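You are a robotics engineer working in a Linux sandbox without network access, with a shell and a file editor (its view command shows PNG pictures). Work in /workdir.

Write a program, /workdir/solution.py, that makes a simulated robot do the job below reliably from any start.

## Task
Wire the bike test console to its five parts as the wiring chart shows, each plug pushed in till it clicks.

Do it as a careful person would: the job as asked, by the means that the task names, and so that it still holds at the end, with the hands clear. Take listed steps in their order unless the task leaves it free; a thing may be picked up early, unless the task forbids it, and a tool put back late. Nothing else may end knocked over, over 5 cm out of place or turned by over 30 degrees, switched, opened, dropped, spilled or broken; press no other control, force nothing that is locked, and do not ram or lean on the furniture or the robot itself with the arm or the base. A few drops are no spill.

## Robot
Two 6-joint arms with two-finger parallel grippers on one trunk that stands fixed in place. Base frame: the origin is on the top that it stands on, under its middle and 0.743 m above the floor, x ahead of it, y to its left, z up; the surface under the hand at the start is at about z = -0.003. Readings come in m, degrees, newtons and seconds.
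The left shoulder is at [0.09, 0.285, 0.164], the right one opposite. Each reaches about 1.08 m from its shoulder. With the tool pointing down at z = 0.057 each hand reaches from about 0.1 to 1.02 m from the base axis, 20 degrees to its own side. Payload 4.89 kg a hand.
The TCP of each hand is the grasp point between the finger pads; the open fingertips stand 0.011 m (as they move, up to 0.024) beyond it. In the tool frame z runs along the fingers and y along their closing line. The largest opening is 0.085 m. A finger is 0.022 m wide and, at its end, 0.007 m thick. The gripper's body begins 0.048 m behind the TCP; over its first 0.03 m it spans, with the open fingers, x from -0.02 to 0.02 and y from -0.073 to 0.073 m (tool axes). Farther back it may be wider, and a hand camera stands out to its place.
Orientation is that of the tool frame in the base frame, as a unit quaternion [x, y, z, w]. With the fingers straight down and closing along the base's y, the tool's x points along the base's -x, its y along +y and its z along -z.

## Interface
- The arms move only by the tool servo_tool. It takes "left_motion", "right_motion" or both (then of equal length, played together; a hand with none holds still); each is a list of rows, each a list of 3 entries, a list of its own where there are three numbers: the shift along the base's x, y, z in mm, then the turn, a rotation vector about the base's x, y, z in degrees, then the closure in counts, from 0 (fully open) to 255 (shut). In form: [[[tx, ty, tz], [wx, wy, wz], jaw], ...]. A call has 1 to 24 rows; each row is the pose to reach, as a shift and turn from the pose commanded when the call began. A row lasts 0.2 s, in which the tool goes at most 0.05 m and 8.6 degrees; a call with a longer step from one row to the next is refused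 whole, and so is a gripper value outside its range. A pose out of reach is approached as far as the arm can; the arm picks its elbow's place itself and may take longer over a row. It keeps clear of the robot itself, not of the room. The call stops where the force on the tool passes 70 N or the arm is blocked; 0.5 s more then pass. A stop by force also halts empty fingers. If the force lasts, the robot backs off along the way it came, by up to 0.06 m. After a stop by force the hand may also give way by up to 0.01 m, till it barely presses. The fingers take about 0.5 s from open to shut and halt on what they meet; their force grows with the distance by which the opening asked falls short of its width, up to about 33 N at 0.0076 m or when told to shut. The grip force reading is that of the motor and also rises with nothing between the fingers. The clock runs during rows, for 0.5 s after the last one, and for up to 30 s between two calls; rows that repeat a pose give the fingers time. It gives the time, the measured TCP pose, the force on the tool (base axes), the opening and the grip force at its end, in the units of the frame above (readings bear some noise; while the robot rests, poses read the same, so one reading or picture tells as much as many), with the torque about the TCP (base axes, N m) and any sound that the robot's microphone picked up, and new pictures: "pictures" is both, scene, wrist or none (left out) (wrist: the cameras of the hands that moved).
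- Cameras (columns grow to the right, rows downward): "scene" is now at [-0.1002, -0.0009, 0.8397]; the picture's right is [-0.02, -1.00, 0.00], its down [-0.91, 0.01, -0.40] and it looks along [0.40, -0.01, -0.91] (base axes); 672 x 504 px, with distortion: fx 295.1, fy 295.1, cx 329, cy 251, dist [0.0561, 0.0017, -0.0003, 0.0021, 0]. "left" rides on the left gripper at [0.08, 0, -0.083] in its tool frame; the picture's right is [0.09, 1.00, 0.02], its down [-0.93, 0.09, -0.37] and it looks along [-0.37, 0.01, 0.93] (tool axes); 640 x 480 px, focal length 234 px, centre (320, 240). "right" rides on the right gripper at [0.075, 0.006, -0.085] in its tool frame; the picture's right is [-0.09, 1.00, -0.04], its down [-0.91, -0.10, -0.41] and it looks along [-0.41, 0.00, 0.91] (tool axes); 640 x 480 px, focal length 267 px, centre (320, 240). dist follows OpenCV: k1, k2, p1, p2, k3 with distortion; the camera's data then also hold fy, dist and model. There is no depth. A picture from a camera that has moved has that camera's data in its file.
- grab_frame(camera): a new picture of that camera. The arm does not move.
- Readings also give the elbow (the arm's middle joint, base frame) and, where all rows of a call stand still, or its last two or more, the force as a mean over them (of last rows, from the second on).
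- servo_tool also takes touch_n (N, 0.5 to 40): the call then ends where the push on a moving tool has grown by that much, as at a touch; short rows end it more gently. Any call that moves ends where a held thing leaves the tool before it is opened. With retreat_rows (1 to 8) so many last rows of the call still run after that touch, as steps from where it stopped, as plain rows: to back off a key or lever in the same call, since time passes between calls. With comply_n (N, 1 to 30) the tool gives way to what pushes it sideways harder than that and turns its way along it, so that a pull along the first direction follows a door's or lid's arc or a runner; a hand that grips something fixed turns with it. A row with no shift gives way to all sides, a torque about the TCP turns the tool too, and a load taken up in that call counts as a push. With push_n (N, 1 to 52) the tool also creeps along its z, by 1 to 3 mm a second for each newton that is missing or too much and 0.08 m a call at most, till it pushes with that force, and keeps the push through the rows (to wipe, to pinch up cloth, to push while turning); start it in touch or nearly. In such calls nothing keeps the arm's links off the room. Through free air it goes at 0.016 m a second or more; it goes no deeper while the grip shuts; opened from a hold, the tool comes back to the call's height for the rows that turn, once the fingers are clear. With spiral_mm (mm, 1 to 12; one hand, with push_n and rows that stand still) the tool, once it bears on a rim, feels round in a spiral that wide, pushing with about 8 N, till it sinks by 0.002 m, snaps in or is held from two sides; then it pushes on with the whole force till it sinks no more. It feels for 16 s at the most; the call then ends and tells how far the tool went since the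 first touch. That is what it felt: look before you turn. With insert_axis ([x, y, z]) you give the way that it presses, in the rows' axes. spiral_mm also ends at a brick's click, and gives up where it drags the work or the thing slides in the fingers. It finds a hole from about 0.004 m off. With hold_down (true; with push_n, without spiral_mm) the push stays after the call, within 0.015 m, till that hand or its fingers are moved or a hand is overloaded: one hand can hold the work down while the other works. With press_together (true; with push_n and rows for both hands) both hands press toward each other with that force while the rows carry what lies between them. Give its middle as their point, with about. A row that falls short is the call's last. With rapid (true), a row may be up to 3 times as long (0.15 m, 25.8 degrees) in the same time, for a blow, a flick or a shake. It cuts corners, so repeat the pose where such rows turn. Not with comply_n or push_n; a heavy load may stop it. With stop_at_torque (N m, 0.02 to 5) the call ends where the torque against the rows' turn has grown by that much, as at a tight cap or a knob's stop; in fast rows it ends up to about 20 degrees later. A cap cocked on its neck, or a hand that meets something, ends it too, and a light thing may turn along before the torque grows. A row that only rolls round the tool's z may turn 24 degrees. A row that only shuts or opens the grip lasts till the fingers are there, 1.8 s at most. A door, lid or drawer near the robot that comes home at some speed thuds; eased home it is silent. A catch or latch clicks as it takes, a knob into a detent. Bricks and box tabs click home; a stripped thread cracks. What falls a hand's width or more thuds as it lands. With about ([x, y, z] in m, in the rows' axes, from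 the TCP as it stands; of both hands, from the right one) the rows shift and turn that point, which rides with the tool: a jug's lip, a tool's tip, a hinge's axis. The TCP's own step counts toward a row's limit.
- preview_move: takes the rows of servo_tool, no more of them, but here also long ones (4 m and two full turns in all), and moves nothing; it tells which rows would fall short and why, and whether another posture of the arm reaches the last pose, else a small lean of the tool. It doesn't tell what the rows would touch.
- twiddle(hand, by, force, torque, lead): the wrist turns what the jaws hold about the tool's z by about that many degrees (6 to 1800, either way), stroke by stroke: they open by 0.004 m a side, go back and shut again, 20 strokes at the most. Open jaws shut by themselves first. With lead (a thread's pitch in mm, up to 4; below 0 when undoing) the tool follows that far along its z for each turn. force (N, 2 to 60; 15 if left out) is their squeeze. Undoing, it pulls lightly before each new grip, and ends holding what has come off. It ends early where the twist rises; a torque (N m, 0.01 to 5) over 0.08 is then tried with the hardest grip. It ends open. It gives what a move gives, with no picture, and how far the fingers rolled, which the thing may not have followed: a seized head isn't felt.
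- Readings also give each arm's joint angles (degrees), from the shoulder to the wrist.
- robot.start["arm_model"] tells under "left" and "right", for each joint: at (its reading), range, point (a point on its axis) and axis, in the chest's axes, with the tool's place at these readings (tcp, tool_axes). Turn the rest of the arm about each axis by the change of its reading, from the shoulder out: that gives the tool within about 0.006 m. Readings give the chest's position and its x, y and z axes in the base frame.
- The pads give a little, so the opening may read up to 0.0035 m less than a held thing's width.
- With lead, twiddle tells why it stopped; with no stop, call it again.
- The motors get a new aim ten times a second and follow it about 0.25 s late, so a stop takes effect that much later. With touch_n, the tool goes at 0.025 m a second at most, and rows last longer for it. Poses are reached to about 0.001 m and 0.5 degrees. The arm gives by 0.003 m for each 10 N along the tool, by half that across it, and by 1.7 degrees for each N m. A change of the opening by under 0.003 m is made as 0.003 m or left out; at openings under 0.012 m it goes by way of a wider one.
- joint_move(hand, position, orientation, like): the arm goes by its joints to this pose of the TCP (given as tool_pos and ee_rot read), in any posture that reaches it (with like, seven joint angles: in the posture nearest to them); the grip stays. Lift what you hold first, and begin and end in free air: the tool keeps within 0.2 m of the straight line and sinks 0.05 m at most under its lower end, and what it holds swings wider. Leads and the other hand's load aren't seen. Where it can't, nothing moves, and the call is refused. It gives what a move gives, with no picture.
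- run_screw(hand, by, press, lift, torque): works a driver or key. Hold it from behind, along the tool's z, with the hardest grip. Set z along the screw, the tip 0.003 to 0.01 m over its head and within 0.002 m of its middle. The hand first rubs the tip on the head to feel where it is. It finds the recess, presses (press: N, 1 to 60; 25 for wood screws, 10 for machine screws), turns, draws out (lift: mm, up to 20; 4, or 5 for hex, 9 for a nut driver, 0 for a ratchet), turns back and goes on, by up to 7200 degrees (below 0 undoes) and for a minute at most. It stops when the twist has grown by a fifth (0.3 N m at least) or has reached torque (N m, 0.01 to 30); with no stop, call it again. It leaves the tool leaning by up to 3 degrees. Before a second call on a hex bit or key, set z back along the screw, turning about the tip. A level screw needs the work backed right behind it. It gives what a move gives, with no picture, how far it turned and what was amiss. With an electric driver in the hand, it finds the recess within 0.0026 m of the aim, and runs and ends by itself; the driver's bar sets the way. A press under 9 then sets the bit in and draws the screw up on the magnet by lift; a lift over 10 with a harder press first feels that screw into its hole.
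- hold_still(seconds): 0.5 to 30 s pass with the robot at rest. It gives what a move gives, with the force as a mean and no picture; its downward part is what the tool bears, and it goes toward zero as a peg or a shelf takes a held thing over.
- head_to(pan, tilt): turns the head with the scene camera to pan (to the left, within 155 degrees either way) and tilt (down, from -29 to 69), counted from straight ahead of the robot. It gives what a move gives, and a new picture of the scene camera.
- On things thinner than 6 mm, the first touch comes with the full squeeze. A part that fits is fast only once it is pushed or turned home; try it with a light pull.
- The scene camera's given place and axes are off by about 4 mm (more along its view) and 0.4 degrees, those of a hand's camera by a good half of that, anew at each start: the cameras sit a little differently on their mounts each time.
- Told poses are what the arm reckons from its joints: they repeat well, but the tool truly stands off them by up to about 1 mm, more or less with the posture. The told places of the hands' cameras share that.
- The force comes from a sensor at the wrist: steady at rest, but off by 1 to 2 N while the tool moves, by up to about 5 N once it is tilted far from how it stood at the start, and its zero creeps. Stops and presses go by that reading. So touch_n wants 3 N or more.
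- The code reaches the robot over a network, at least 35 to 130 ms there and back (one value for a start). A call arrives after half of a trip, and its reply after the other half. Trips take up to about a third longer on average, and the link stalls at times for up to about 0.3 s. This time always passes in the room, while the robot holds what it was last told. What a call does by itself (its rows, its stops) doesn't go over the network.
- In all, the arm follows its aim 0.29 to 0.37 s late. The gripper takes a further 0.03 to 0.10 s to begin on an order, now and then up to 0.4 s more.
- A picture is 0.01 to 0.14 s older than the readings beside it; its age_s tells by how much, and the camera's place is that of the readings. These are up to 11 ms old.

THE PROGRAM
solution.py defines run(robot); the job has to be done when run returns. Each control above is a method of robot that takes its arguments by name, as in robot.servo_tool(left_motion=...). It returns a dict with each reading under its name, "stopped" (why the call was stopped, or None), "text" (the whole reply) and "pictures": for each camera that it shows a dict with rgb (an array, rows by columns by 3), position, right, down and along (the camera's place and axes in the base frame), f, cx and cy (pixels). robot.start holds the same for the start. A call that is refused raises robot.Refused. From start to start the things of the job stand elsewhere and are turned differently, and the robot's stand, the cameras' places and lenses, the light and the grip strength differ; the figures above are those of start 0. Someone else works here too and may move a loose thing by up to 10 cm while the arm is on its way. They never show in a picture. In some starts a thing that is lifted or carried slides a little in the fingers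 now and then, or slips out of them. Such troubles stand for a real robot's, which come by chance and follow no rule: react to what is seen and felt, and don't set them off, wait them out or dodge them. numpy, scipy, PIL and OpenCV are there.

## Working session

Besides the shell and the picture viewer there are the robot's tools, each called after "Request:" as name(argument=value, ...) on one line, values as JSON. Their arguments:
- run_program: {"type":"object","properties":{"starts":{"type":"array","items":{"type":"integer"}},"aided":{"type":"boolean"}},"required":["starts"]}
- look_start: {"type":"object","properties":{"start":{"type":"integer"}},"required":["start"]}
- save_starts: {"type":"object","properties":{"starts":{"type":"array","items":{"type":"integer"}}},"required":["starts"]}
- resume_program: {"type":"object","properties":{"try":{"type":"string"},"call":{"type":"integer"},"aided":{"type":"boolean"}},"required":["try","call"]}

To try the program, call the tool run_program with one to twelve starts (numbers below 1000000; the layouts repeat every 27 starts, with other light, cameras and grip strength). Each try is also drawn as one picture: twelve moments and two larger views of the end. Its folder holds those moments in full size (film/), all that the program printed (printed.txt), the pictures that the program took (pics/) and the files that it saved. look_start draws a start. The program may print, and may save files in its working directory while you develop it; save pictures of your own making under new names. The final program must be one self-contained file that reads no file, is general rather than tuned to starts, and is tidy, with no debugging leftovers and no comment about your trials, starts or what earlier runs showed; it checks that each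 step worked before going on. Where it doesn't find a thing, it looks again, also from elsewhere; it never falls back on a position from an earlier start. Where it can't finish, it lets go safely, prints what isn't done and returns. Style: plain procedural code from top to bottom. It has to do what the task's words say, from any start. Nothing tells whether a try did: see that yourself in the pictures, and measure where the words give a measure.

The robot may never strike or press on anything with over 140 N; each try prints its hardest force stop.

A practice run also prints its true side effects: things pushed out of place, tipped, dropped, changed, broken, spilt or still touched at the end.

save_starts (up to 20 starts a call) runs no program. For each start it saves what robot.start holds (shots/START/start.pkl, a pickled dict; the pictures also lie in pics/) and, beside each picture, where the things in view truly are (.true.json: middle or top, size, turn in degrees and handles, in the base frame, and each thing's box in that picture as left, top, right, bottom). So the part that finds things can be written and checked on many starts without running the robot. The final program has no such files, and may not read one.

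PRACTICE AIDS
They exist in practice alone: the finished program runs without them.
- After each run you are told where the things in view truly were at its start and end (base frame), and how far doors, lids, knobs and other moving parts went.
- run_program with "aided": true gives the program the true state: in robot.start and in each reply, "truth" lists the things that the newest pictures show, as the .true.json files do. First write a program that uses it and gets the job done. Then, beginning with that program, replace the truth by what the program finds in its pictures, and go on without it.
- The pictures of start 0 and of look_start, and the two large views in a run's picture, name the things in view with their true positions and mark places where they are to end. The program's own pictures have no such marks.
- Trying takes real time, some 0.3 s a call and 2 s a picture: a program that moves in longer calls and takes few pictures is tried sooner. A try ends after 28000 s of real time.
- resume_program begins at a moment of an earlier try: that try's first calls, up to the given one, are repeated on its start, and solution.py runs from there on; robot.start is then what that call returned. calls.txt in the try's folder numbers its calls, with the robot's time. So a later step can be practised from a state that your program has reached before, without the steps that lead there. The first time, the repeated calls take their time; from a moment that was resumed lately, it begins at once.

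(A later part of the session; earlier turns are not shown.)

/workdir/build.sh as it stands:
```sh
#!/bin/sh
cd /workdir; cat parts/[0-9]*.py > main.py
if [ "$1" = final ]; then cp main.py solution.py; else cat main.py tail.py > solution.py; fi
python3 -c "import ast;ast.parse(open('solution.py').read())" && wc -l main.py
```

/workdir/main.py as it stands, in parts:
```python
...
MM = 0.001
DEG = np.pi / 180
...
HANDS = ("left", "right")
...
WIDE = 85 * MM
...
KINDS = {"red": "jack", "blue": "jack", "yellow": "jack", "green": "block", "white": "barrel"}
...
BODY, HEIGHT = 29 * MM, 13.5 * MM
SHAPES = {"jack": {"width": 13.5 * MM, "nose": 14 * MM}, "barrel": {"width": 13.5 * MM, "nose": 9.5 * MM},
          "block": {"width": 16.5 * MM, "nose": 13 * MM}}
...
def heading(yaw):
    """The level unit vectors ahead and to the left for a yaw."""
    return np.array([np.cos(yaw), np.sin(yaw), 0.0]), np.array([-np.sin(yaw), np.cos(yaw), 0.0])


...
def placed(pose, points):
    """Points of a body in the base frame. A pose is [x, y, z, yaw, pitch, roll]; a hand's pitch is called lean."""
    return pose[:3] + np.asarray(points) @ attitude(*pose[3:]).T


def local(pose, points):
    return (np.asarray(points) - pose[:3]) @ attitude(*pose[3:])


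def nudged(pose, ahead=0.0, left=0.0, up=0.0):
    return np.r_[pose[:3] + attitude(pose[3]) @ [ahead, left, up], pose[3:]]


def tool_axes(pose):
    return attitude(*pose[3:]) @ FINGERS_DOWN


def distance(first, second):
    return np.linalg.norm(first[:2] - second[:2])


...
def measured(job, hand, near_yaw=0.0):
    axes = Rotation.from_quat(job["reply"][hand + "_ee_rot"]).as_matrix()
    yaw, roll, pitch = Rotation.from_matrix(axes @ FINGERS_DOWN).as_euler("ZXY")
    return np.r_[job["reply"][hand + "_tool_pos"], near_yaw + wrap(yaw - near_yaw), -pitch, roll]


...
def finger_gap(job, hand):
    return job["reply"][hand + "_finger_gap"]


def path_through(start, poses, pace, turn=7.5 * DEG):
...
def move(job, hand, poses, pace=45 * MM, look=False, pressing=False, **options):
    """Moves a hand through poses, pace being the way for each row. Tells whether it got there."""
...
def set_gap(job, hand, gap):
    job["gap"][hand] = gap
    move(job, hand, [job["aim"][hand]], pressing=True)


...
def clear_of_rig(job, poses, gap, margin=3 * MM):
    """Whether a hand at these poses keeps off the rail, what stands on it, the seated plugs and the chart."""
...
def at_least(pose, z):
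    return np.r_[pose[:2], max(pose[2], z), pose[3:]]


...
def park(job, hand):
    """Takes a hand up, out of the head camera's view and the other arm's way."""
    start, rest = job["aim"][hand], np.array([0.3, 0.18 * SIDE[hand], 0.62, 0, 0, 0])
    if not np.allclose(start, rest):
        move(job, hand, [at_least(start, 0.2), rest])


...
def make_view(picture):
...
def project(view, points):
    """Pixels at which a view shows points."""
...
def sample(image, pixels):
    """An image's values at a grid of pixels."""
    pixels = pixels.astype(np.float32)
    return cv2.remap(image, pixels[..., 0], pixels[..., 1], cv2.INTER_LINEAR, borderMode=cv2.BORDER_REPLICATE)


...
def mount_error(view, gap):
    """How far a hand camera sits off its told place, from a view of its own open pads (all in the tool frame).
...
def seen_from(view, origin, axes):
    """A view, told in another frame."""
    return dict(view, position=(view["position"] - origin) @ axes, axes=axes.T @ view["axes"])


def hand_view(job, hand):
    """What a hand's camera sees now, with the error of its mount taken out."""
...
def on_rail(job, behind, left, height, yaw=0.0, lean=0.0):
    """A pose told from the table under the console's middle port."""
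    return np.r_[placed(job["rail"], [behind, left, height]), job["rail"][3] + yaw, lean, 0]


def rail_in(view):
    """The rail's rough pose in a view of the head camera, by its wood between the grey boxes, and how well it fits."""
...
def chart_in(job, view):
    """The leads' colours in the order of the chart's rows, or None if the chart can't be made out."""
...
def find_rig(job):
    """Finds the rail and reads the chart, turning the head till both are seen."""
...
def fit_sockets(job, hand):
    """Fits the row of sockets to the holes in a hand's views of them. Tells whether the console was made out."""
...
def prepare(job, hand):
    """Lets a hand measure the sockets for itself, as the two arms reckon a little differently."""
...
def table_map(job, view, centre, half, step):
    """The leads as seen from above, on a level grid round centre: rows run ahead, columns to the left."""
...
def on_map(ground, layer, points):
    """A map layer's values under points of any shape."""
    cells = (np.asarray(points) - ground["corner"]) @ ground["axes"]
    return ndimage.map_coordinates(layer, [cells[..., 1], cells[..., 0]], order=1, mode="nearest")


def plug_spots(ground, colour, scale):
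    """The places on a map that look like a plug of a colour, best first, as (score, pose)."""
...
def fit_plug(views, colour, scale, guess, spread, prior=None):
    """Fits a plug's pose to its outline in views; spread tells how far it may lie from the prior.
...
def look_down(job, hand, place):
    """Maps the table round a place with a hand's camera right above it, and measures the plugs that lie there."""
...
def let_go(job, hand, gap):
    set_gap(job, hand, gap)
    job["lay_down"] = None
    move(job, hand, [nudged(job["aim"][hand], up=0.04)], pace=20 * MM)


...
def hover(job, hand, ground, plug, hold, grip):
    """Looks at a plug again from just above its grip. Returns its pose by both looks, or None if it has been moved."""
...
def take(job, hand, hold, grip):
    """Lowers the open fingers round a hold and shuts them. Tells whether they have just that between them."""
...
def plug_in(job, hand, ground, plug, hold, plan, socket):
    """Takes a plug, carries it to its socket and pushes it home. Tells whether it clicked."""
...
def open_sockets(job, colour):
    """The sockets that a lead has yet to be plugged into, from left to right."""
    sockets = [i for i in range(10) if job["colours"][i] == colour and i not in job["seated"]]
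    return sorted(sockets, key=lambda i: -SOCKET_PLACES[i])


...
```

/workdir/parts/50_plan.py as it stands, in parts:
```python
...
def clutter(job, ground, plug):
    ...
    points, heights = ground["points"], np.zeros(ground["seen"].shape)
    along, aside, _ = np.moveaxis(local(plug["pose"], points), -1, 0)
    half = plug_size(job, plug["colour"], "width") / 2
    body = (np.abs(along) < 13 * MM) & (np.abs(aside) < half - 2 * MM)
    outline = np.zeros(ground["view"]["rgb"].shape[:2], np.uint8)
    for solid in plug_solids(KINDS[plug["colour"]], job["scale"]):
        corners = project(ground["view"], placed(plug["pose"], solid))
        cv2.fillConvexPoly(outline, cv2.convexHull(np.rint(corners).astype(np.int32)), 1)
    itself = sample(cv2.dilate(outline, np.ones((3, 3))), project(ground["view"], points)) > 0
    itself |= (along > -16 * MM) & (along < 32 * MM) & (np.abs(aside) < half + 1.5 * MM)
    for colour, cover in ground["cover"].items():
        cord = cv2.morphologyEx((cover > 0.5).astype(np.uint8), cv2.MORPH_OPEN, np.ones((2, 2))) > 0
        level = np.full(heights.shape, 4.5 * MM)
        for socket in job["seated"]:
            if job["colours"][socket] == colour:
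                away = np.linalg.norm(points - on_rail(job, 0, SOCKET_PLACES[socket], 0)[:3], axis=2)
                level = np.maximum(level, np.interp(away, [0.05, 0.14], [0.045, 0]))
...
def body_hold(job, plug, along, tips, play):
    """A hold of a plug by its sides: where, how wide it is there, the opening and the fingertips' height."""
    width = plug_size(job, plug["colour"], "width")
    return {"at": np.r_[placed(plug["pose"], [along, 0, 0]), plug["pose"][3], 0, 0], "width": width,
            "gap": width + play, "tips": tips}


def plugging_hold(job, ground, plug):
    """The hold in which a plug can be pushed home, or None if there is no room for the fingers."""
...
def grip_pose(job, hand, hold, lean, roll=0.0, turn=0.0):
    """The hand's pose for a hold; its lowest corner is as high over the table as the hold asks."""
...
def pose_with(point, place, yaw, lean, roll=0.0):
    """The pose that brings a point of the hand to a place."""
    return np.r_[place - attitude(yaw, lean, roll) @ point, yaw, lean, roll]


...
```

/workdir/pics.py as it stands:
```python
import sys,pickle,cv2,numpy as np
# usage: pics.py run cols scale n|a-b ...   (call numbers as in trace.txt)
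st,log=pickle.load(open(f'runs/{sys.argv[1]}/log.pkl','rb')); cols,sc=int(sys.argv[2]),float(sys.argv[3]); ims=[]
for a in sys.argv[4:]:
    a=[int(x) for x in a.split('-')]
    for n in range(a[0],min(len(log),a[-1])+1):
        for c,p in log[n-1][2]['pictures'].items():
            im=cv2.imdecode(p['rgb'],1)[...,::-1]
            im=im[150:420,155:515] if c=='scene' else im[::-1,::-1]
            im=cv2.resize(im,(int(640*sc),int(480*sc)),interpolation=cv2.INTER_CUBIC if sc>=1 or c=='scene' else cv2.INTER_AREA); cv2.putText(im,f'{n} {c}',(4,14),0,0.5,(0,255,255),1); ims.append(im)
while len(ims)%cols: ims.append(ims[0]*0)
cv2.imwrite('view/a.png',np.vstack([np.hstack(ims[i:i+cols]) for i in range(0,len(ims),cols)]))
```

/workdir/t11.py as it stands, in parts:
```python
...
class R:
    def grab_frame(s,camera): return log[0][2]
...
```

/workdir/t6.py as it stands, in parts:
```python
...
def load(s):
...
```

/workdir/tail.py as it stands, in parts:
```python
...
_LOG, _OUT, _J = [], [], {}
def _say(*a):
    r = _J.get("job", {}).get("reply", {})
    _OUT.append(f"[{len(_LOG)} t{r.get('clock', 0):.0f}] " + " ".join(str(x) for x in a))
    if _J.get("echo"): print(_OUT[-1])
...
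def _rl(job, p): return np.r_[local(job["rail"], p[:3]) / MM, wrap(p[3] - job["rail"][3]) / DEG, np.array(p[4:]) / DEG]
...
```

```bash
cd /workdir; cut -c1-230 runs/010_start1/trace.txt; python3 pics.py 010_start1 6 0.42 1-140
```

```text
[16 t6] [0.3, 0.18, 0.62] [-0.0031, 0.4379, 0.5841] [21.7, -8.8, 0.0, 53.7, 45.0, 90.0, 21.7] [(0.04, [0.35, 0.4, 0.5, 0.4]), (0.3, [0.4, 0.2, 0.35, 0.3]), (0.5, [0.1, 0.05, 0.05, 0.05])]
[30 t9] [0.33, 0.42, 0.7] [0.0333, 0.396, 0.5879] [-30.0, -4.7, 0.0, 30.1, 25.4, 89.7, -30.0] [(0.04, [0.2, 0.2, 0.5, 0.4]), (0.3, [0.15, 0.2, 0.35, 0.3]), (0.5, [0.15, 0.15, 0.2, 0.15])]
[44 t12] [0.28, 0.55, 0.7] [0.044, 0.374, 0.586] [-62.6, -6.5, 0.0, 31.4, 24.9, 89.8, -62.6] [(0.04, [0.2, 0.2, 0.3, 0.4]), (0.3, [0.15, 0.15, 0.3, 0.3]), (0.5, [0.15, 0.15, 0.2, 0.15])]
[51 t26]     take True lean 8 w/gap/tips [16.5 26.5  1.0] read [26.0, 16.8] Fz [0.6, 0.6, 0.5]
[53 t30] up 0.25 [298.5 142.8  20.3 -46.0   8.0   0.0] [([0.307, 0.134, 0.23], -136.0, 90, [0.223, 0.237]), ([0.349, 0.07, 0.005], 179.0, 74, [-0.01, 0.019])]
[55 t34] up 0.5 [298.5 142.8  20.3 -46.0   8.0   0.0] [([0.307, 0.134, 0.48], -136.0, 90, [0.473, 0.487]), ([0.267, 0.175, 0.064], 26.0, 13, [0.041, 0.087])]
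[57 t37] before touch [337.8 -26.8 474.0 -91.5   8.0   0.0] [([0.338, -0.04, 0.454], 179.0, 90, [0.447, 0.461]), ([0.308, 0.136, 0.058], -14.0, 12, [0.035, 0.08])]
[58 t37] again [([0.338, -0.04, 0.454], 179.0, 90, [0.447, 0.461]), ([0.309, 0.135, 0.057], -14.0, 12, [0.035, 0.079])]
[60 t42] laid, wanted [337.3 -46.8  -6.0  88.5   0.0   0.0] [([0.333, -0.199, 0.294], 179.0, 90, [0.287, 0.301]), ([0.312, 0.104, 0.003], -6.0, 72, [-0.01, 0.016])]
[62 t46] end [([0.473, -0.261, 0.062], -77.0, 91, [0.055, 0.069]), ([0.309, 0.099, 0.002], 4.0, 77, [-0.009, 0.014])]
[67 t55] left [([0.473, -0.297, 0.003], -134.0, 90, [-0.006, 0.011]), ([0.309, 0.099, 0.002], 3.0, 77, [-0.009, 0.014])]
[72 t64]     take True lean 8 w/gap/tips [13.5 23.5  1.0] read [23.5, 13.5] Fz [0.0, -0.4, -0.2]
[74 t68] up 0.25 [312.5 302.1  20.3  78.0   8.0   0.0] [([0.315, 0.314, 0.231], -12.0, 90, [0.224, 0.238]), ([0.354, 0.207, 0.003], -177.0, 68, [-0.011, 0.017])]
[76 t72] up 0.5 [312.5 302.1  20.3  78.0   8.0   0.0] [([0.315, 0.314, 0.481], -12.0, 90, [0.474, 0.487]), ([0.34, 0.221, 0.08], 150.0, 8, [0.057, 0.102])]
[78 t78] before touch [263.1 284.4 474.0 -91.5   8.0   0.0] [([0.263, 0.272, 0.454], 179.0, 90, [0.447, 0.461]), ([0.258, 0.33, 0.046], -24.0, 15, [0.023, 0.069])]
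[79 t78] again [([0.263, 0.272, 0.454], 179.0, 90, [0.447, 0.461]), ([0.259, 0.331, 0.046], -24.0, 15, [0.023, 0.069])]
[81 t82] laid, wanted [262.6 264.4  -6.0  88.5   0.0   0.0] [([0.259, 0.112, 0.294], 179.0, 90, [0.287, 0.301]), ([0.273, 0.316, 0.005], -50.0, 62, [-0.013, 0.023])]
[83 t86] end [([0.399, 0.051, 0.062], -77.0, 90, [0.055, 0.069]), ([0.288, 0.31, 0.002], -161.0, 90, [-0.006, 0.01])]
[88 t94] left [([0.393, 0.044, 0.001], 113.0, 90, [-0.006, 0.008]), ([0.29, 0.306, 0.001], -163.0, 89, [-0.006, 0.008])]
[93 t103]     take True lean 8 w/gap/tips [13.5 23.5  1.0] read [23.2, 13.5] Fz [0.8, 0.6, 0.5]
[95 t107] up 0.25 [361.9 -74.7  20.8 -11.0   8.0   0.0] [([0.433, -0.024, 0.001], -75.0, 90, [-0.006, 0.008]), ([0.374, -0.078, 0.23], -101.0, 90, [0.223, 0.237])]
[97 t112] up 0.5 [361.9 -74.7  20.8 -11.0   8.0   0.0] [([0.382, -0.024, 0.079], 97.0, 14, [0.058, 0.099]), ([0.375, -0.078, 0.48], -101.0, 90, [0.473, 0.487])]
[99 t117] before touch [ 404.4 -389.9  474.0  118.5    8.0    0.0] [([0.423, -0.431, 0.041], -121.0, 5, [0.021, 0.061]), ([0.398, -0.38, 0.454], 28.0, 90, [0.447, 0.46])]
[100 t117] again [([0.424, -0.431, 0.041], -121.0, 5, [0.021, 0.061]), ([0.398, -0.38, 0.454], 28.0, 90, [0.447, 0.46])]
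[102 t121] laid, wanted [ 394.9 -372.3   -6.0  -61.5    0.0    0.0] [([0.431, -0.414, 0.004], -69.0, 71, [-0.009, 0.016]), ([0.322, -0.239, 0.294], 28.0, 90, [0.287, 0.3])]
[104 t126] end [([0.439, -0.406, 0.001], 28.0, 89, [-0.006, 0.008]), ([0.438, -0.115, 0.061], -76.0, 90, [0.055, 0.068])]
[109 t134] left [([0.439, -0.405, 0.001], 29.0, 89, [-0.006, 0.008]), ([0.426, -0.11, 0.001], -36.0, 90, [-0.006, 0.008])]
```

View /workdir/view/a.png

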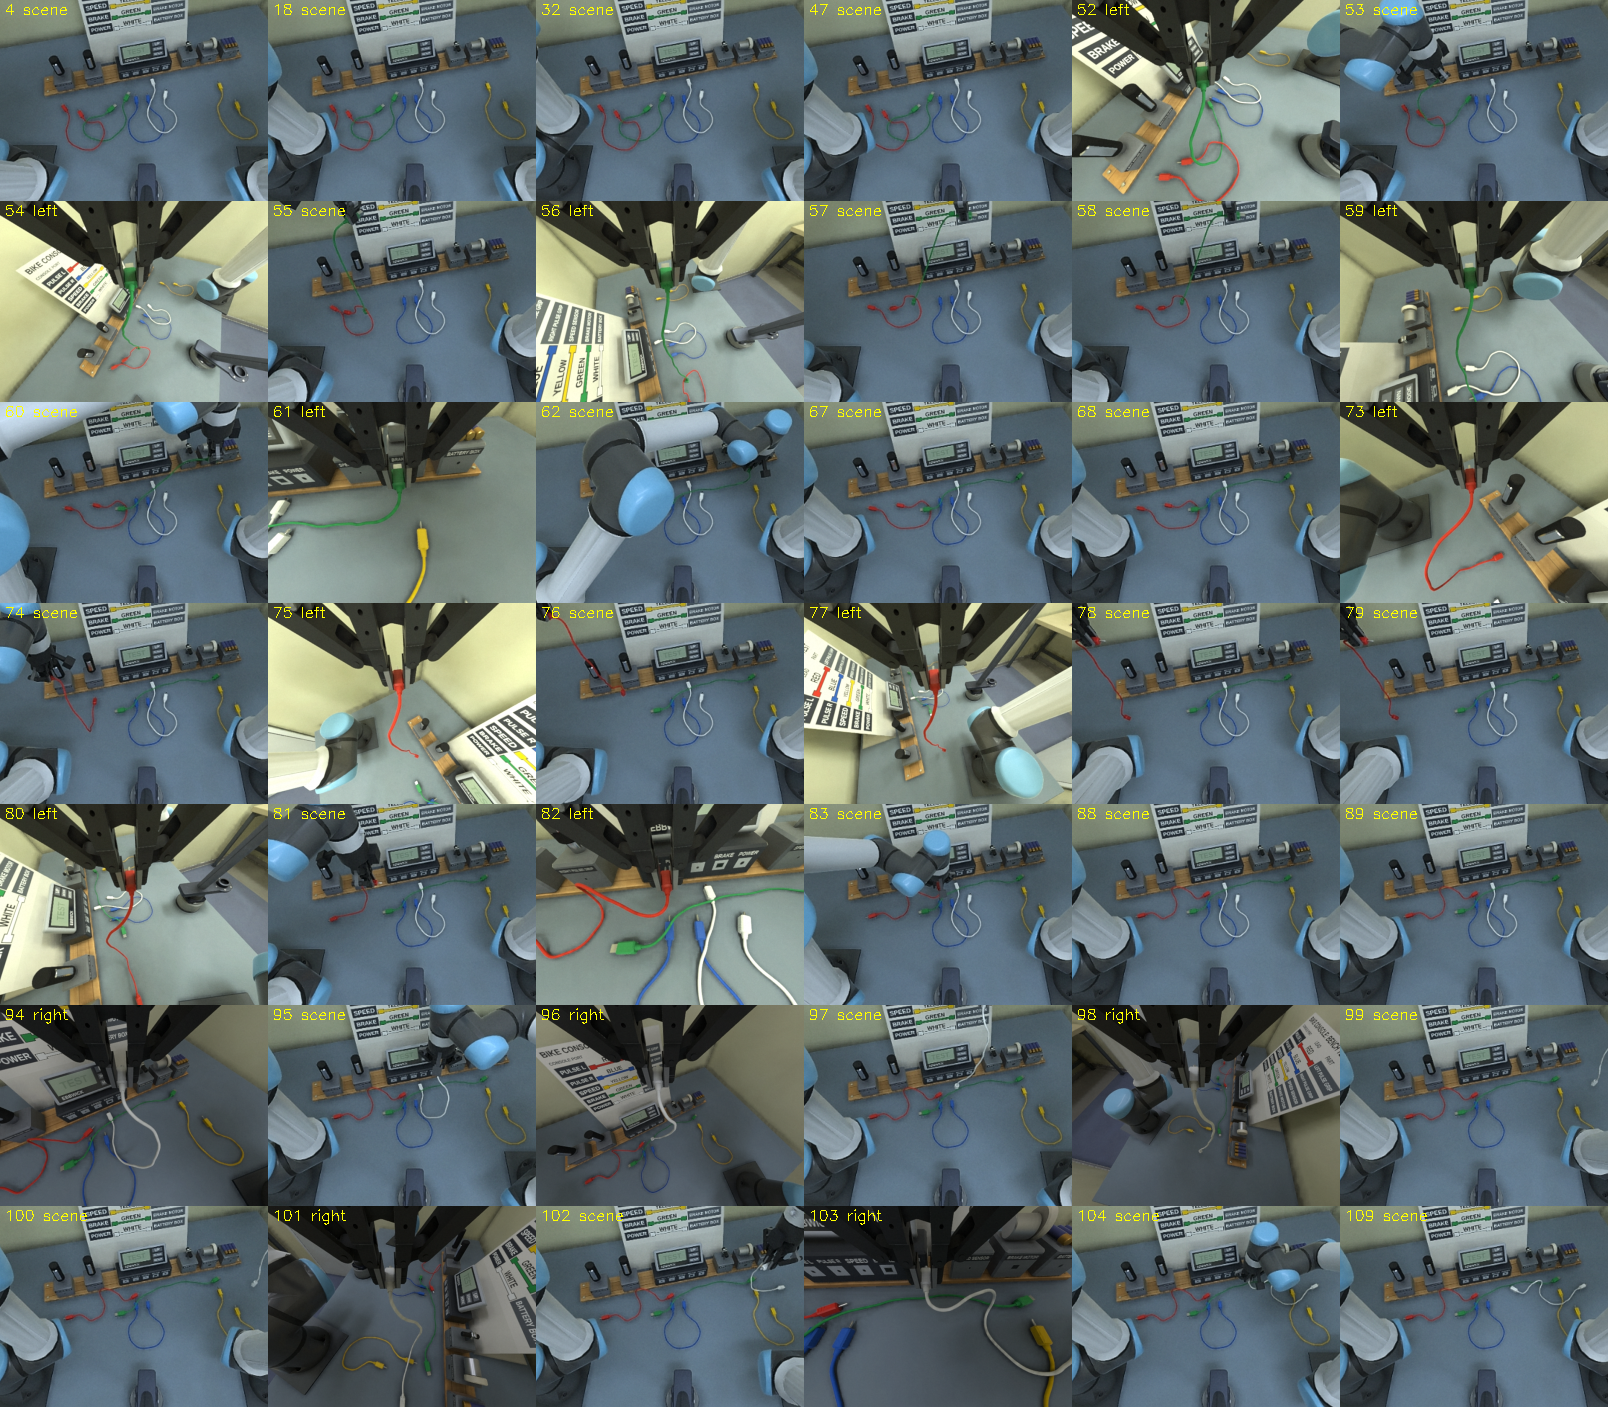

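```bash
cd /workdir && cat > exp.py <<'EOF'
def wire_up(job):
    robot=job['robot']; c='green'; h='left'
    def truth(tag):
        r=robot.grab_frame(camera='scene'); T=[t for t in r['truth'] if t['name']==c+' plug']
        _say(tag,[(np.round(local(job['rail'],t['centre'])*1000).astype(int).tolist(),round(t['yaw']+90-job['rail'][3]/DEG),t['tilt'],round(1000*(t['foot_top_z'][1]-t['foot_top_z'][0]))) for t in T])
        return sorted([np.array(t['centre']) for t in T],key=lambda p:-p[1])
    _J['job']=job
    for hand in HANDS: park(job,hand)
    find_rig(job); prepare(job,h)
    move(job,'right',[np.array([0.33,-0.42,0.7,0,0,0])])
    def get(i,lean=8):
        P=truth('now')[i]; g=look_down(job,h,P); plug=min([p for p in g['plugs'] if p['colour']==c],key=lambda p:distance(p['pose'],P))
        return g,plug,plugging_hold(job,g,plug) or body_hold(job,plug,-0.0035,0.005,0.008)
    for i,sg,l0 in ((-1,-1,0.1),(0,1,0.03),(-1,-1,0.17),(0,-1,0.17)):
        g,plug,hold=get(i); grip=grip_pose(job,h,hold,8*DEG); hover(job,h,g,plug,hold,grip)
        if take(job,h,hold,grip):
            move(job,h,[at_least(grip,0.52)],pace=25*MM); truth('up')
            touch=on_rail(job,-0.08,l0,0.44,0,8*DEG)
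            move(job,h,[nudged(touch,0,-0.04*sg,0.06)],pace=15*MM); truth(f'before touch {l0}')
            move(job,h,[nudged(touch,0,0.13*sg,-0.13)],pace=15*MM); truth('laid')
            end=on_rail(job,-0.06,l0+0.25*sg,0.088,0,8*DEG)
            move(job,h,[end],pace=20*MM,look=True); truth('end')
            move(job,h,[nudged(end,up=-0.058)],pace=10*MM); let_go(job,h,0.03)
        park(job,h)
    g,plug,hold=get(0)
    plug_in(job,h,g,plug,hold,{'lean':8*DEG,'roll':0},3); park(job,h); truth('after')
    for roll in (50,-50):
        g,plug,hold=get(-1); hold=body_hold(job,plug,0,0.002,0.011); grip=grip_pose(job,h,hold,0); hover(job,h,g,plug,hold,grip)
        move(job,h,[grip],pace=8*MM); set_gap(job,h,0); _say('gap',finger_gap(job,h))
        pt=local(grip,plug['pose'][:3]); end=pose_with(pt,on_rail(job,-0.1,0.13,0.05)[:3],job['rail'][3],0,roll*DEG)
        move(job,h,[nudged(grip,up=0.07),nudged(end,up=0.02)],pace=25*MM)
        move(job,h,[nudged(end,up=-0.04)],pace=3*MM,touch_n=4); _say('low',_rl(job,measured(job,h))); truth('rolled')
        move(job,h,[nudged(job['aim'][h],up=0.006)])
        let_go(job,h,0.026); park(job,h); truth('released')
EOF
sed -i 's/cv2.dilate(outline, np.ones((3, 3)))/cv2.dilate(outline, np.ones((5, 5)))/' parts/50_plan.py; ./build.sh; cat main.py exp.py tail.py > solution.py
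```

```text
1037 main.py
```

Request:
run_program(starts=[4,10], aided=true)

```text
start 4: the program ran to its end; ended at 272 s after 135 calls; force stops 4, the hardest at 123 N; side effects: none; picture: runs/011_start4/film.png
truly, at the start (base frame, m): red lead middle [0.207, 0.259, 0.001]; red plug middle [0.323, 0.302, 0.005], turned -80.0 degrees; red plug middle [0.304, 0.276, 0.005], turned -61.0 degrees; blue lead middle [0.243, -0.015, 0.003]; blue plug middle [0.343, 0.044, 0.005], turned -84.0 degrees; blue plug middle [0.357, 0.0, 0.005], turned -64.0 degrees; yellow lead middle [0.272, -0.427, 0.001]; yellow plug middle [0.361, -0.36, 0.005], turned -75.0 degrees; yellow plug middle [0.399, -0.421, 0.005], turned -72.0 degrees; green lead middle [0.217, 0.103, 0.004]; green plug middle [0.294, 0.21, 0.005], turned -66.0 degrees; green plug middle [0.34, 0.11, 0.005], turned -67.0 degrees; white lead middle [0.366, -0.267, 0.001]; white plug middle [0.469, -0.248, 0.005], turned -108.0 degrees; white plug middle [0.486, -0.32, 0.005], turned -94.0 degrees; wiring chart middle [0.649, -0.014, 0.192], turned -76.0 degrees
truly, at the end (base frame, m): red lead middle [0.207, 0.259, 0.001]; red plug middle [0.323, 0.302, 0.005], turned -80.0 degrees; red plug middle [0.304, 0.276, 0.005], turned -62.0 degrees; blue lead middle [0.244, 0.06, 0.001]; blue plug middle [0.352, 0.051, 0.005], turned -108.0 degrees; blue plug middle [0.36, 0.004, 0.005], turned -112.0 degrees; yellow lead middle [0.272, -0.427, 0.001]; yellow plug middle [0.361, -0.36, 0.005], turned -75.0 degrees; yellow plug middle [0.399, -0.421, 0.005], turned -72.0 degrees; green lead middle [0.322, -0.107, 0.017]; green plug middle [0.38, -0.067, 0.006], turned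 141.0 degrees; green plug middle [0.452, -0.078, 0.039], turned 101.0 degrees; white lead middle [0.366, -0.267, 0.001]; white plug middle [0.469, -0.248, 0.005], turned -108.0 degrees; white plug middle [0.486, -0.32, 0.005], turned -94.0 degrees
not done: [0, 1, 2, 3, 4, 5, 6, 7, 8, 9]

start 10: the program ran to its end; ended at 245 s after 124 calls; force stops 1, the hardest at 79 N; side effects: none; picture: runs/011_start10/film.png
truly, at the start (base frame, m): red lead middle [0.242, 0.441, 0.003]; red plug middle [0.235, 0.344, 0.006], turned 172.0 degrees; red plug middle [0.299, 0.343, 0.006], turned -173.0 degrees; blue lead middle [0.24, 0.017, 0.002]; blue plug middle [0.33, 0.094, 0.006], turned -61.0 degrees; blue plug middle [0.353, 0.051, 0.006], turned -61.0 degrees; yellow lead middle [0.297, -0.23, 0.002]; yellow plug middle [0.423, -0.271, 0.006], turned -128.0 degrees; yellow plug middle [0.357, -0.331, 0.006], turned -127.0 degrees; green lead middle [0.291, 0.181, 0.002]; green plug middle [0.408, 0.194, 0.006], turned -101.0 degrees; green plug middle [0.387, 0.156, 0.006], turned -77.0 degrees; white lead middle [0.231, -0.058, 0.003]; white plug middle [0.344, 0.003, 0.006], turned -68.0 degrees; white plug middle [0.351, -0.104, 0.006], turned -103.0 degrees; wiring chart middle [0.652, 0.046, 0.188], turned -91.0 degrees
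truly, at the end (base frame, m): red lead middle [0.239, 0.444, 0.003]; red plug middle [0.235, 0.344, 0.006], turned 172.0 degrees; red plug middle [0.313, 0.374, 0.006], turned -143.0 degrees; blue lead middle [0.24, 0.018, 0.002]; blue plug middle [0.331, 0.101, 0.006], turned -60.0 degrees; blue plug middle [0.353, 0.052, 0.006], turned -62.0 degrees; yellow lead middle [0.297, -0.23, 0.002]; yellow plug middle [0.423, -0.271, 0.006], turned -128.0 degrees; yellow plug middle [0.357, -0.331, 0.006], turned -127.0 degrees; green lead middle [0.329, 0.079, 0.02]; green plug middle [0.352, 0.169, 0.009], turned 137.0 degrees; green plug middle [0.446, -0.01, 0.042], turned 87.0 degrees; white lead middle [0.229, -0.052, 0.003]; white plug middle [0.337, 0.025, 0.006], turned -61.0 degrees; white plug middle [0.353, -0.095, 0.006], turned -105.0 degrees
not done: [0, 1, 2, 3, 4, 5, 6, 7, 8, 9]
```

```bash
cd /workdir; for s in 4 10; do grep -v -E 'look|hover|mount|rail|chart|sockets|before| up ' runs/011_start$s/trace.txt | cut -c1-140; done
```

```text
[11 t28] now [([-94, 277, 6], 10, 90, 13), ([-74, 169, 6], 9, 90, 13)]
[16 t40]     take True lean 8 w/gap/tips [16.0 27.0  1.0] read [26.4, 16.1] Fz [1.3, 2.0, 2.2]
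[22 t51] laid [([-150, 116, 9], 174, 76, 25), ([-68, -30, 290], 0, 90, 14)]
[24 t55] end [([-140, 108, 6], 71, 90, 13), ([-48, -150, 68], 0, 90, 13)]
[29 t63] now [([-140, 108, 6], 71, 90, 13), ([-46, -150, 7], -9, 86, 16)]
[30 t68]   no room
[34 t77]     take True lean 8 w/gap/tips [16.0 24.0  5.0] read [24.4, 16.1] Fz [0.9, 1.5, 1.5]
[40 t89] laid [([-67, 160, 285], 0, 90, 14), ([-156, 25, 11], 205, 70, 28)]
[42 t93] end [([-46, 280, 64], 0, 92, 15), ([-140, 32, 7], -74, 85, 17)]
[47 t101] now [([-46, 280, 7], 0, 82, 18), ([-141, 32, 7], -74, 86, 16)]
[52 t115]     take True lean 8 w/gap/tips [16.0 27.0  1.0] read [26.4, 16.1] Fz [1.6, 0.7, 0.9]
[58 t128] laid [([-157, 157, 9], 163, 76, 25), ([-69, 40, 290], 0, 87, 15)]
[60 t132] end [([-147, 150, 7], 69, 83, 18), ([-48, -80, 68], 0, 87, 15)]
[65 t140] now [([-147, 149, 7], 69, 85, 17), ([-47, -80, 7], -2, 84, 18)]
[70 t154]     take True lean 8 w/gap/tips [16.0 27.0  1.0] read [26.4, 16.1] Fz [1.0, 0.9, 1.0]
[76 t166] laid [([-68, 40, 291], 0, 85, 16), ([-157, 153, 12], -79, 73, 31)]
[78 t170] end [([-47, -80, 69], 0, 85, 16), ([-162, 147, 11], 37, 72, 30)]
[83 t178] now [([-80, -14, 10], 218, 102, 21), ([-137, 132, 8], 252, 96, 17)]
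[88 t192]     take True lean 8 w/gap/tips [16.0 27.0  1.0] read [27.1, 16.1] Fz [1.9, 1.6, 1.7]
[89 t193]     held True [-0.7  0.1 -0.5  0.1 -0.5 -0.4] [0.63] err [-2.0  0.3  0.8] tilt 96 
[93 t206]     held True [-0.4  0.2 -0.6  0.2  1.2 -1.0] [0.75] err [-1.6 -0.4  1.3] tilt 96 hole [ 0.8 -0.2]
[104 t220]     push clicked  -11.4/5 -10.5/11 -8.6/11 -8.2/18 -7.2/23 -6.6/29 -5.6/33 -2.8/30 -1.0/33* -0.8/40 side [0.3 1.3] [0.4 1.9]
[107 t224]   PLUG True
[109 t228] after [([-77, -12, 8], 217, 95, 16), ([-9, -40, 39], 180, 92, 15)]
[110 t228] now [([-77, -12, 8], 217, 95, 16), ([-9, -40, 39], 180, 92, 15)]
[111 t232]   no room
[114 t238]   !! servo_tool stopped in row 1 (left hand): the force on the tool passed its limit at 74 N (the readings are from after the sto
[114 t240] gap 0.0161
[115 t240]   !! servo_tool stopped in row 4 (left hand): the force on the tool passed its limit at 108 N (the readings are from after the st
[116 t241]   !! servo_tool stopped in row 2 (left hand): the force on the tool changed by as much as was asked; the commanded pose now lies 
[116 t242] low [-14.4 -39.9  62.0  -1.8  -0.4   0.3]
[117 t242] rolled [([-77, -12, 8], 217, 94, 16), ([-10, -40, 41], 178, 88, 15)]
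[122 t250] released [([-77, -12, 8], 217, 94, 16), ([-10, -40, 40], 178, 88, 15)]
[123 t250] now [([-77, -12, 8], 217, 94, 16), ([-10, -40, 40], 178, 88, 15)]
[124 t255]   no room
[127 t261]   !! servo_tool stopped in row 1 (left hand): the force on the tool passed its limit at 78 N (the readings are from after the sto
[127 t262] gap 0.0163
[128 t262]   !! servo_tool stopped in row 4 (left hand): the force on the tool passed its limit at 123 N (the readings are from after the st
[129 t263]   !! servo_tool stopped in row 3 (left hand): the force on the tool changed by as much as was asked; the commanded pose now lies 
[129 t264] low [-12.8 -39.5  56.4  -2.3  -0.3  -1.0]
[130 t264] rolled [([-77, -12, 7], 217, 94, 15), ([-10, -40, 40], 177, 88, 15)]
[135 t272] released [([-77, -12, 7], 217, 94, 15), ([-10, -40, 40], 177, 88, 15)]
[11 t27] now [([-49, 162, 7], -11, 90, 14), ([-69, 123, 7], 13, 90, 14)]
[16 t39]     take True lean 8 w/gap/tips [16.9 27.9  1.0] read [27.1, 16.8] Fz [0.5, 0.1, 0.4]
[22 t49] laid [([-127, 103, 12], 166, 70, 31), ([-67, -30, 291], 0, 90, 14)]
[24 t53] end [([-110, 99, 9], 79, 77, 24), ([-47, -149, 68], 0, 90, 15)]
[29 t61] now [([-110, 99, 9], 79, 77, 24), ([-46, -150, 8], -4, 82, 20)]
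[30 t65]   no room
[34 t74]     take True lean 8 w/gap/tips [16.9 24.9  5.0] read [24.8, 16.8] Fz [0.9, 1.4, 1.2]
[40 t86] laid [([-67, 160, 288], 0, 77, 23), ([-148, 38, 14], 192, 64, 35)]
[42 t90] end [([-47, 280, 67], 0, 77, 23), ([-147, 36, 14], 259, 67, 36)]
[47 t98] now [([-46, 279, 10], -1, 73, 28), ([-147, 36, 14], 261, 68, 37)]
[48 t102]   no room
[51 t108]   !! servo_tool stopped in row 6 (left hand): the force on the tool changed by as much as was asked; the commanded pose now lies o
[53 t112]     take False lean 8 w/gap/tips [16.9 24.9  5.0] read [24.4, 24.4] Fz [-0.2, 0.7, 0.3]
[55 t115] now [([-46, 279, 10], -1, 73, 28), ([-146, 35, 15], 266, 70, 36)]
[60 t127]     take True lean 8 w/gap/tips [16.9 27.9  1.0] read [29.2, 16.8] Fz [0.0, 0.5, 0.6]
[66 t138] laid [([-68, 39, 294], 0, 73, 26), ([-155, 204, 8], 258, 84, 18)]
[68 t141] end [([-48, -80, 71], 0, 73, 27), ([-160, 203, 10], 265, 90, 20)]
[73 t150] now [([-51, -83, 12], 156, 105, 24), ([-150, 199, 9], 251, 94, 17)]
[74 t154]   no room
[78 t163]     take True lean 8 w/gap/tips [16.9 24.9  5.0] read [24.4, 16.8] Fz [0.7, 1.0, 1.0]
[79 t164]     held True [-0.1  0.0 -0.2 -0.1 -1.8 -0.4] [0.79] err [-0.8  0.2 -0.2] tilt 94 
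[83 t179]     held True [-0.2 -0.0 -0.1 -0.0 -0.3 -0.2] [0.66] err [-0.9  0.2  0.4] tilt 96 hole [ 0.0 -0.2]
[93 t191]     push clicked  -11.9/4 -10.7/8 -8.3/9 -7.8/16 -6.7/19 -5.8/23 -3.2/21 -1.1/26* -0.9/31 side [-0.6  0.7] [1.0 3.4]
[96 t195]   PLUG True
[98 t198] after [([-51, -90, 11], 158, 90, 22), ([-9, -43, 42], 180, 92, 15)]
[99 t198] now [([-51, -90, 11], 158, 90, 22), ([-9, -43, 42], 180, 92, 15)]
[100 t203]   no room
[103 t210] gap 0.0221
[105 t213]   !! servo_tool stopped in row 20 (left hand): the force on the tool changed by as much as was asked; the commanded pose now lies
[105 t217] low [-99.5 115.2  28.6  -0.5  -0.4  49.9]
[106 t217] rolled [([-93, 126, 19], 6, 90, 18), ([-9, -43, 42], 179, 91, 15)]
[111 t225] released [([-105, 138, 11], 227, 100, 21), ([-9, -43, 42], 179, 91, 15)]
[112 t225] now [([-105, 138, 11], 227, 100, 21), ([-9, -43, 42], 179, 91, 15)]
[113 t229]   no room
[116 t235] gap 0.0177
[117 t235]   !! servo_tool stopped in row 4 (left hand): the force on the tool passed its limit at 79 N (the readings are from after the sto
[118 t237]   !! servo_tool stopped in row 2 (left hand): the force on the tool changed by as much as was asked; the commanded pose now lies 
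[118 t238] low [-20.4 -42.0  57.8  -2.4  -1.1  -0.3]
[119 t238] rolled [([-105, 136, 10], 227, 99, 21), ([-10, -42, 43], 177, 88, 16)]
[124 t245] released [([-105, 136, 10], 227, 99, 21), ([-10, -42, 43], 177, 88, 15)]
```

```bash
cd /workdir && cat > parts/42_find.py <<'EOF'
def plug_size(job, colour, measure):
    return SHAPES[KINDS[colour]][measure] * job["scale"]


def follow_cord(ground, colour, plug_pose):
    """Poses every 5 mm along a lead's cord, from a plug on as far as the cord can be followed."""
    bends, curls = np.meshgrid(np.arange(-30, 31, 5) * DEG, np.arange(-20, 21, 5) * DEG, indexing="ij")
    turns = bends[..., None] + curls[..., None] * np.arange(-1, 11) / 3
    cover = cv2.GaussianBlur(ground["cover"][colour], (0, 0), 1.3)
    trail, unseen = [np.r_[placed(plug_pose, [-20 * MM, 0, 0]), plug_pose[3], 0, 0]], 0
    while len(trail) < 70 and unseen < 4:
        yaws = trail[-1][3] + turns
        probes = trail[-1][:3] - np.cumsum(np.stack([np.cos(yaws), np.sin(yaws), 0 * yaws], -1), 2) * 5 * MM / 3
        scores = on_map(ground, cover, probes).mean(2) - 0.5 * (bends ** 2 + curls ** 2)
        best = np.unravel_index(scores.argmax(), scores.shape)
        trail.append(np.r_[probes[best][2], yaws[best][1], 0, 0])
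        unseen = unseen + 1 if on_map(ground, cover, probes[best])[2] < 0.25 else 0
    return np.array(trail[:len(trail) - unseen])


def crossings(ground, plug, colour):
    """Where a plug's cord crosses the lead of a colour, as (step along the cord, whether it lies on top)."""
    trail = plug["trail"]
    if len(trail) < 3:
        return []
    own, other = ground["cover"][plug["colour"]], ground["cover"][colour]
    sides = [[on_map(ground, other, placed(pose, [[x * MM, y * MM, 0] for x in range(-8, 9, 2)])).max()
              for y in (5.5, -5.5)] for pose in trail]
    found = []
    for (span,) in ndimage.find_objects(ndimage.label(ndimage.binary_dilation(np.min(sides, 1) > 0.5))[0]):
        line = np.array(path_through(trail[span.start], trail[span][1:], MM))[:, :3]
        shown = ndimage.uniform_filter1d(on_map(ground, own, line) - on_map(ground, other, line), 2)
        found.append(((span.start + span.stop) // 2, shown.min() > 0))
    return found


def look_from(job, hand, spot, heights, lean):
    """A view of a hand's camera from over a spot on the table, at the first height that is clear of the rig."""
    job["gap"][hand] = WIDE
    poses = [nudged(np.r_[spot[:2], job["table"][hand], job["rail"][3], lean, 0], 0.075 + 0.09 * lean, up=height)
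             for height in heights]
    fly(job, hand, next((pose for pose in poses if clear_of_rig(job, [pose], WIDE, 0.012)), poses[-1]), look=True)
    return hand_view(job, hand)


def look_down(job, hand, place):
    """Maps the table round a place from above and measures the loose plugs there, with their cords."""
    centre = np.r_[place[:2], job["table"][hand] + HEIGHT * job["scale"] / 2] - 0.06 * heading(job["rail"][3])[0]
    view = look_from(job, hand, (centre + 2 * place[:3]) / 3, (0.16, 0.19, 0.23), -15 * DEG)
    ground = table_map(job, view, centre, (0.19, 0.27), MM)
    ground["plugs"] = []
    for colour in KINDS:
        for score, spot in plug_spots(ground, colour, job["scale"]) if open_sockets(job, colour) else ():
            plug = {"colour": colour, "pose": spot, "share": 0.0, "score": score}
            for turn in (0, 15, -15, 180):
                pose, (share,) = fit_plug([view], colour, job["scale"], spot + [0, 0, 0, turn * DEG, 0, 0],
                                          (10, 10, 0.7, 15, 2, 1))
                if share > plug["share"]:
                    plug.update(pose=pose, share=share)
                if share > 0.8 or score + share < 0.8:
                    break
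            if plug["share"] + score > 1.1:
                ground["plugs"].append(dict(plug, trail=follow_cord(ground, colour, plug["pose"])))
    ground["plugs"].sort(key=lambda plug: -plug["share"] - plug["score"])
    ranks = [[other["colour"] for other in ground["plugs"][:i]].count(plug["colour"])
             for i, plug in enumerate(ground["plugs"])]
    ground["plugs"] = [plug for rank, plug in zip(ranks, ground["plugs"])
                       if rank < len(open_sockets(job, plug["colour"]))]
    return ground


EOF
./build.sh; cat > t14.py <<'EOF'
import pickle,time
exec(open('main.py').read())
def fly(*a,**k): return True
def jobs():
  for s in (0,1,4,5,8,10):
    yaw,c,log=pickle.load(open(f'runs/007_start{s}/log.pkl','rb'))
    job={"reply":log[0][2],"gap": dict.fromkeys(HANDS, WIDE), "mount": {}, "surveys": {},"sockets": {}, "sighted": {}, "table": {}, "seated": set(), "setbacks": [], "lay_down": None}
    v=make_view(log[0][2]['pictures']['scene']); job['rail'],_=rail_in(v); job['colours']=chart_in(job,v)*2
    for h in HANDS:
        job['mount'][h]=np.zeros(6); job['surveys'][h]=[]
        for t,hh,r in log:
            if hh!=h: continue
            job['reply']=r
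            if t=='open': p=measured(job,h); job['mount'][h]=mount_error(seen_from(hand_view(job,h),p[:3],tool_axes(p)),finger_gap(job,h))[0]
            if t=='survey': job['surveys'][h].append(hand_view(job,h))
        fit_sockets(job,h)
    job['surveys']={}
    yield s,job,[x for x in log if x[0] in('top','scene')]
import os
if not os.path.exists('view/jobs7.pkl'): pickle.dump(list(jobs()),open('view/jobs7.pkl','wb'))
def draw(g):
    im=sample(g['view']['rgb'],project(g['view'],g['points'])); im=(im*140/np.median(im)).clip(0,255).astype(np.uint8)
    cell=lambda p:tuple(np.rint((p[:3]-g['corner'])@g['axes']).astype(int))
    for p in g['plugs']:
        cv2.circle(im,cell(p['pose']),3,(255,0,255),-1)
        for q in p['trail'][::2]: cv2.circle(im,cell(q),0,(0,0,0),-1)
        for col in KINDS:
            if col!=p['colour']:
                for i,top in crossings(g,p,col): cv2.circle(im,cell(p['trail'][i]),8 if top else 11,{'r':(255,0,0),'b':(0,0,255),'y':(255,255,0),'g':(0,255,0),'w':(255,255,255)}[(p['colour'] if top else col)[0]],1)
    return im
if __name__=='__main__':
  ims=[]
  for s,job,log in pickle.load(open('view/jobs7.pkl','rb')):
    for t,h,r in (log[2],log[4]):
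        job['reply']=r; t0=time.time(); g=look_down(job,h,hand_view(job,h)['position']+0.03*heading(job['rail'][3])[0])
        print(s,h,round(time.time()-t0,1),[(p['colour'][0],len(p['trail']),''.join(f"{c[0]}{i}{'+' if t else '-'}" for c in KINDS if c!=p['colour'] for i,t in crossings(g,p,c))) for p in g['plugs']])
        ims.append(draw(g)[60:340][::-1,::-1,::-1])
  cv2.imwrite('view/a.png',np.vstack([np.hstack(ims[i:i+3]) for i in range(0,12,3)]))
EOF
python3 t14.py | tr -d "' "
```

```text
1066 main.py
0left0.7[(b,24,),(r,70,),(b,23,g6-),(r,70,),(g,19,b5+),(g,4,),(w,32,),(w,70,)]
0right0.7[(b,18,),(y,36,),(g,9,b5+),(b,13,g7-),(w,27,),(y,70,),(w,29,)]
1left0.9[(g,70,r66+),(g,70,r18+),(b,29,),(b,28,w4-),(r,31,g4-g29+),(r,23,),(w,33,),(w,45,b20+)]
1right0.8[(b,26,),(y,28,),(y,8,),(b,26,w3-),(g,70,),(w,28,),(w,41,b19+),(g,70,)]
4left0.5[(g,27,b13+),(b,22,g8-),(b,24,),(g,20,),(r,30,),(r,70,)]
4right0.8[(b,31,),(y,9,),(b,28,g8-g26+),(w,70,),(y,70,),(g,34,b14+b31-),(w,70,)]
5left0.6[(g,41,),(b,32,),(b,43,),(g,31,),(w,10,),(r,70,)]
5right0.6[(b,24,),(b,36,),(y,16,w2+),(y,20,),(w,7,),(w,30,y17-)]
8left0.4[(g,21,),(g,27,),(b,37,),(b,18,),(w,4,),(w,18,)]
8right0.7[(y,70,),(b,70,),(b,70,),(y,70,),(w,30,),(w,15,),(g,1,),(g,70,)]
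10left0.5[(g,31,),(g,23,),(b,9,),(b,20,w12-),(r,8,),(w,11,b6+),(w,11,)]
10right0.7[(b,31,w12-),(g,32,),(b,15,),(y,70,),(y,70,),(w,23,),(g,70,),(w,19,b5+)]
```

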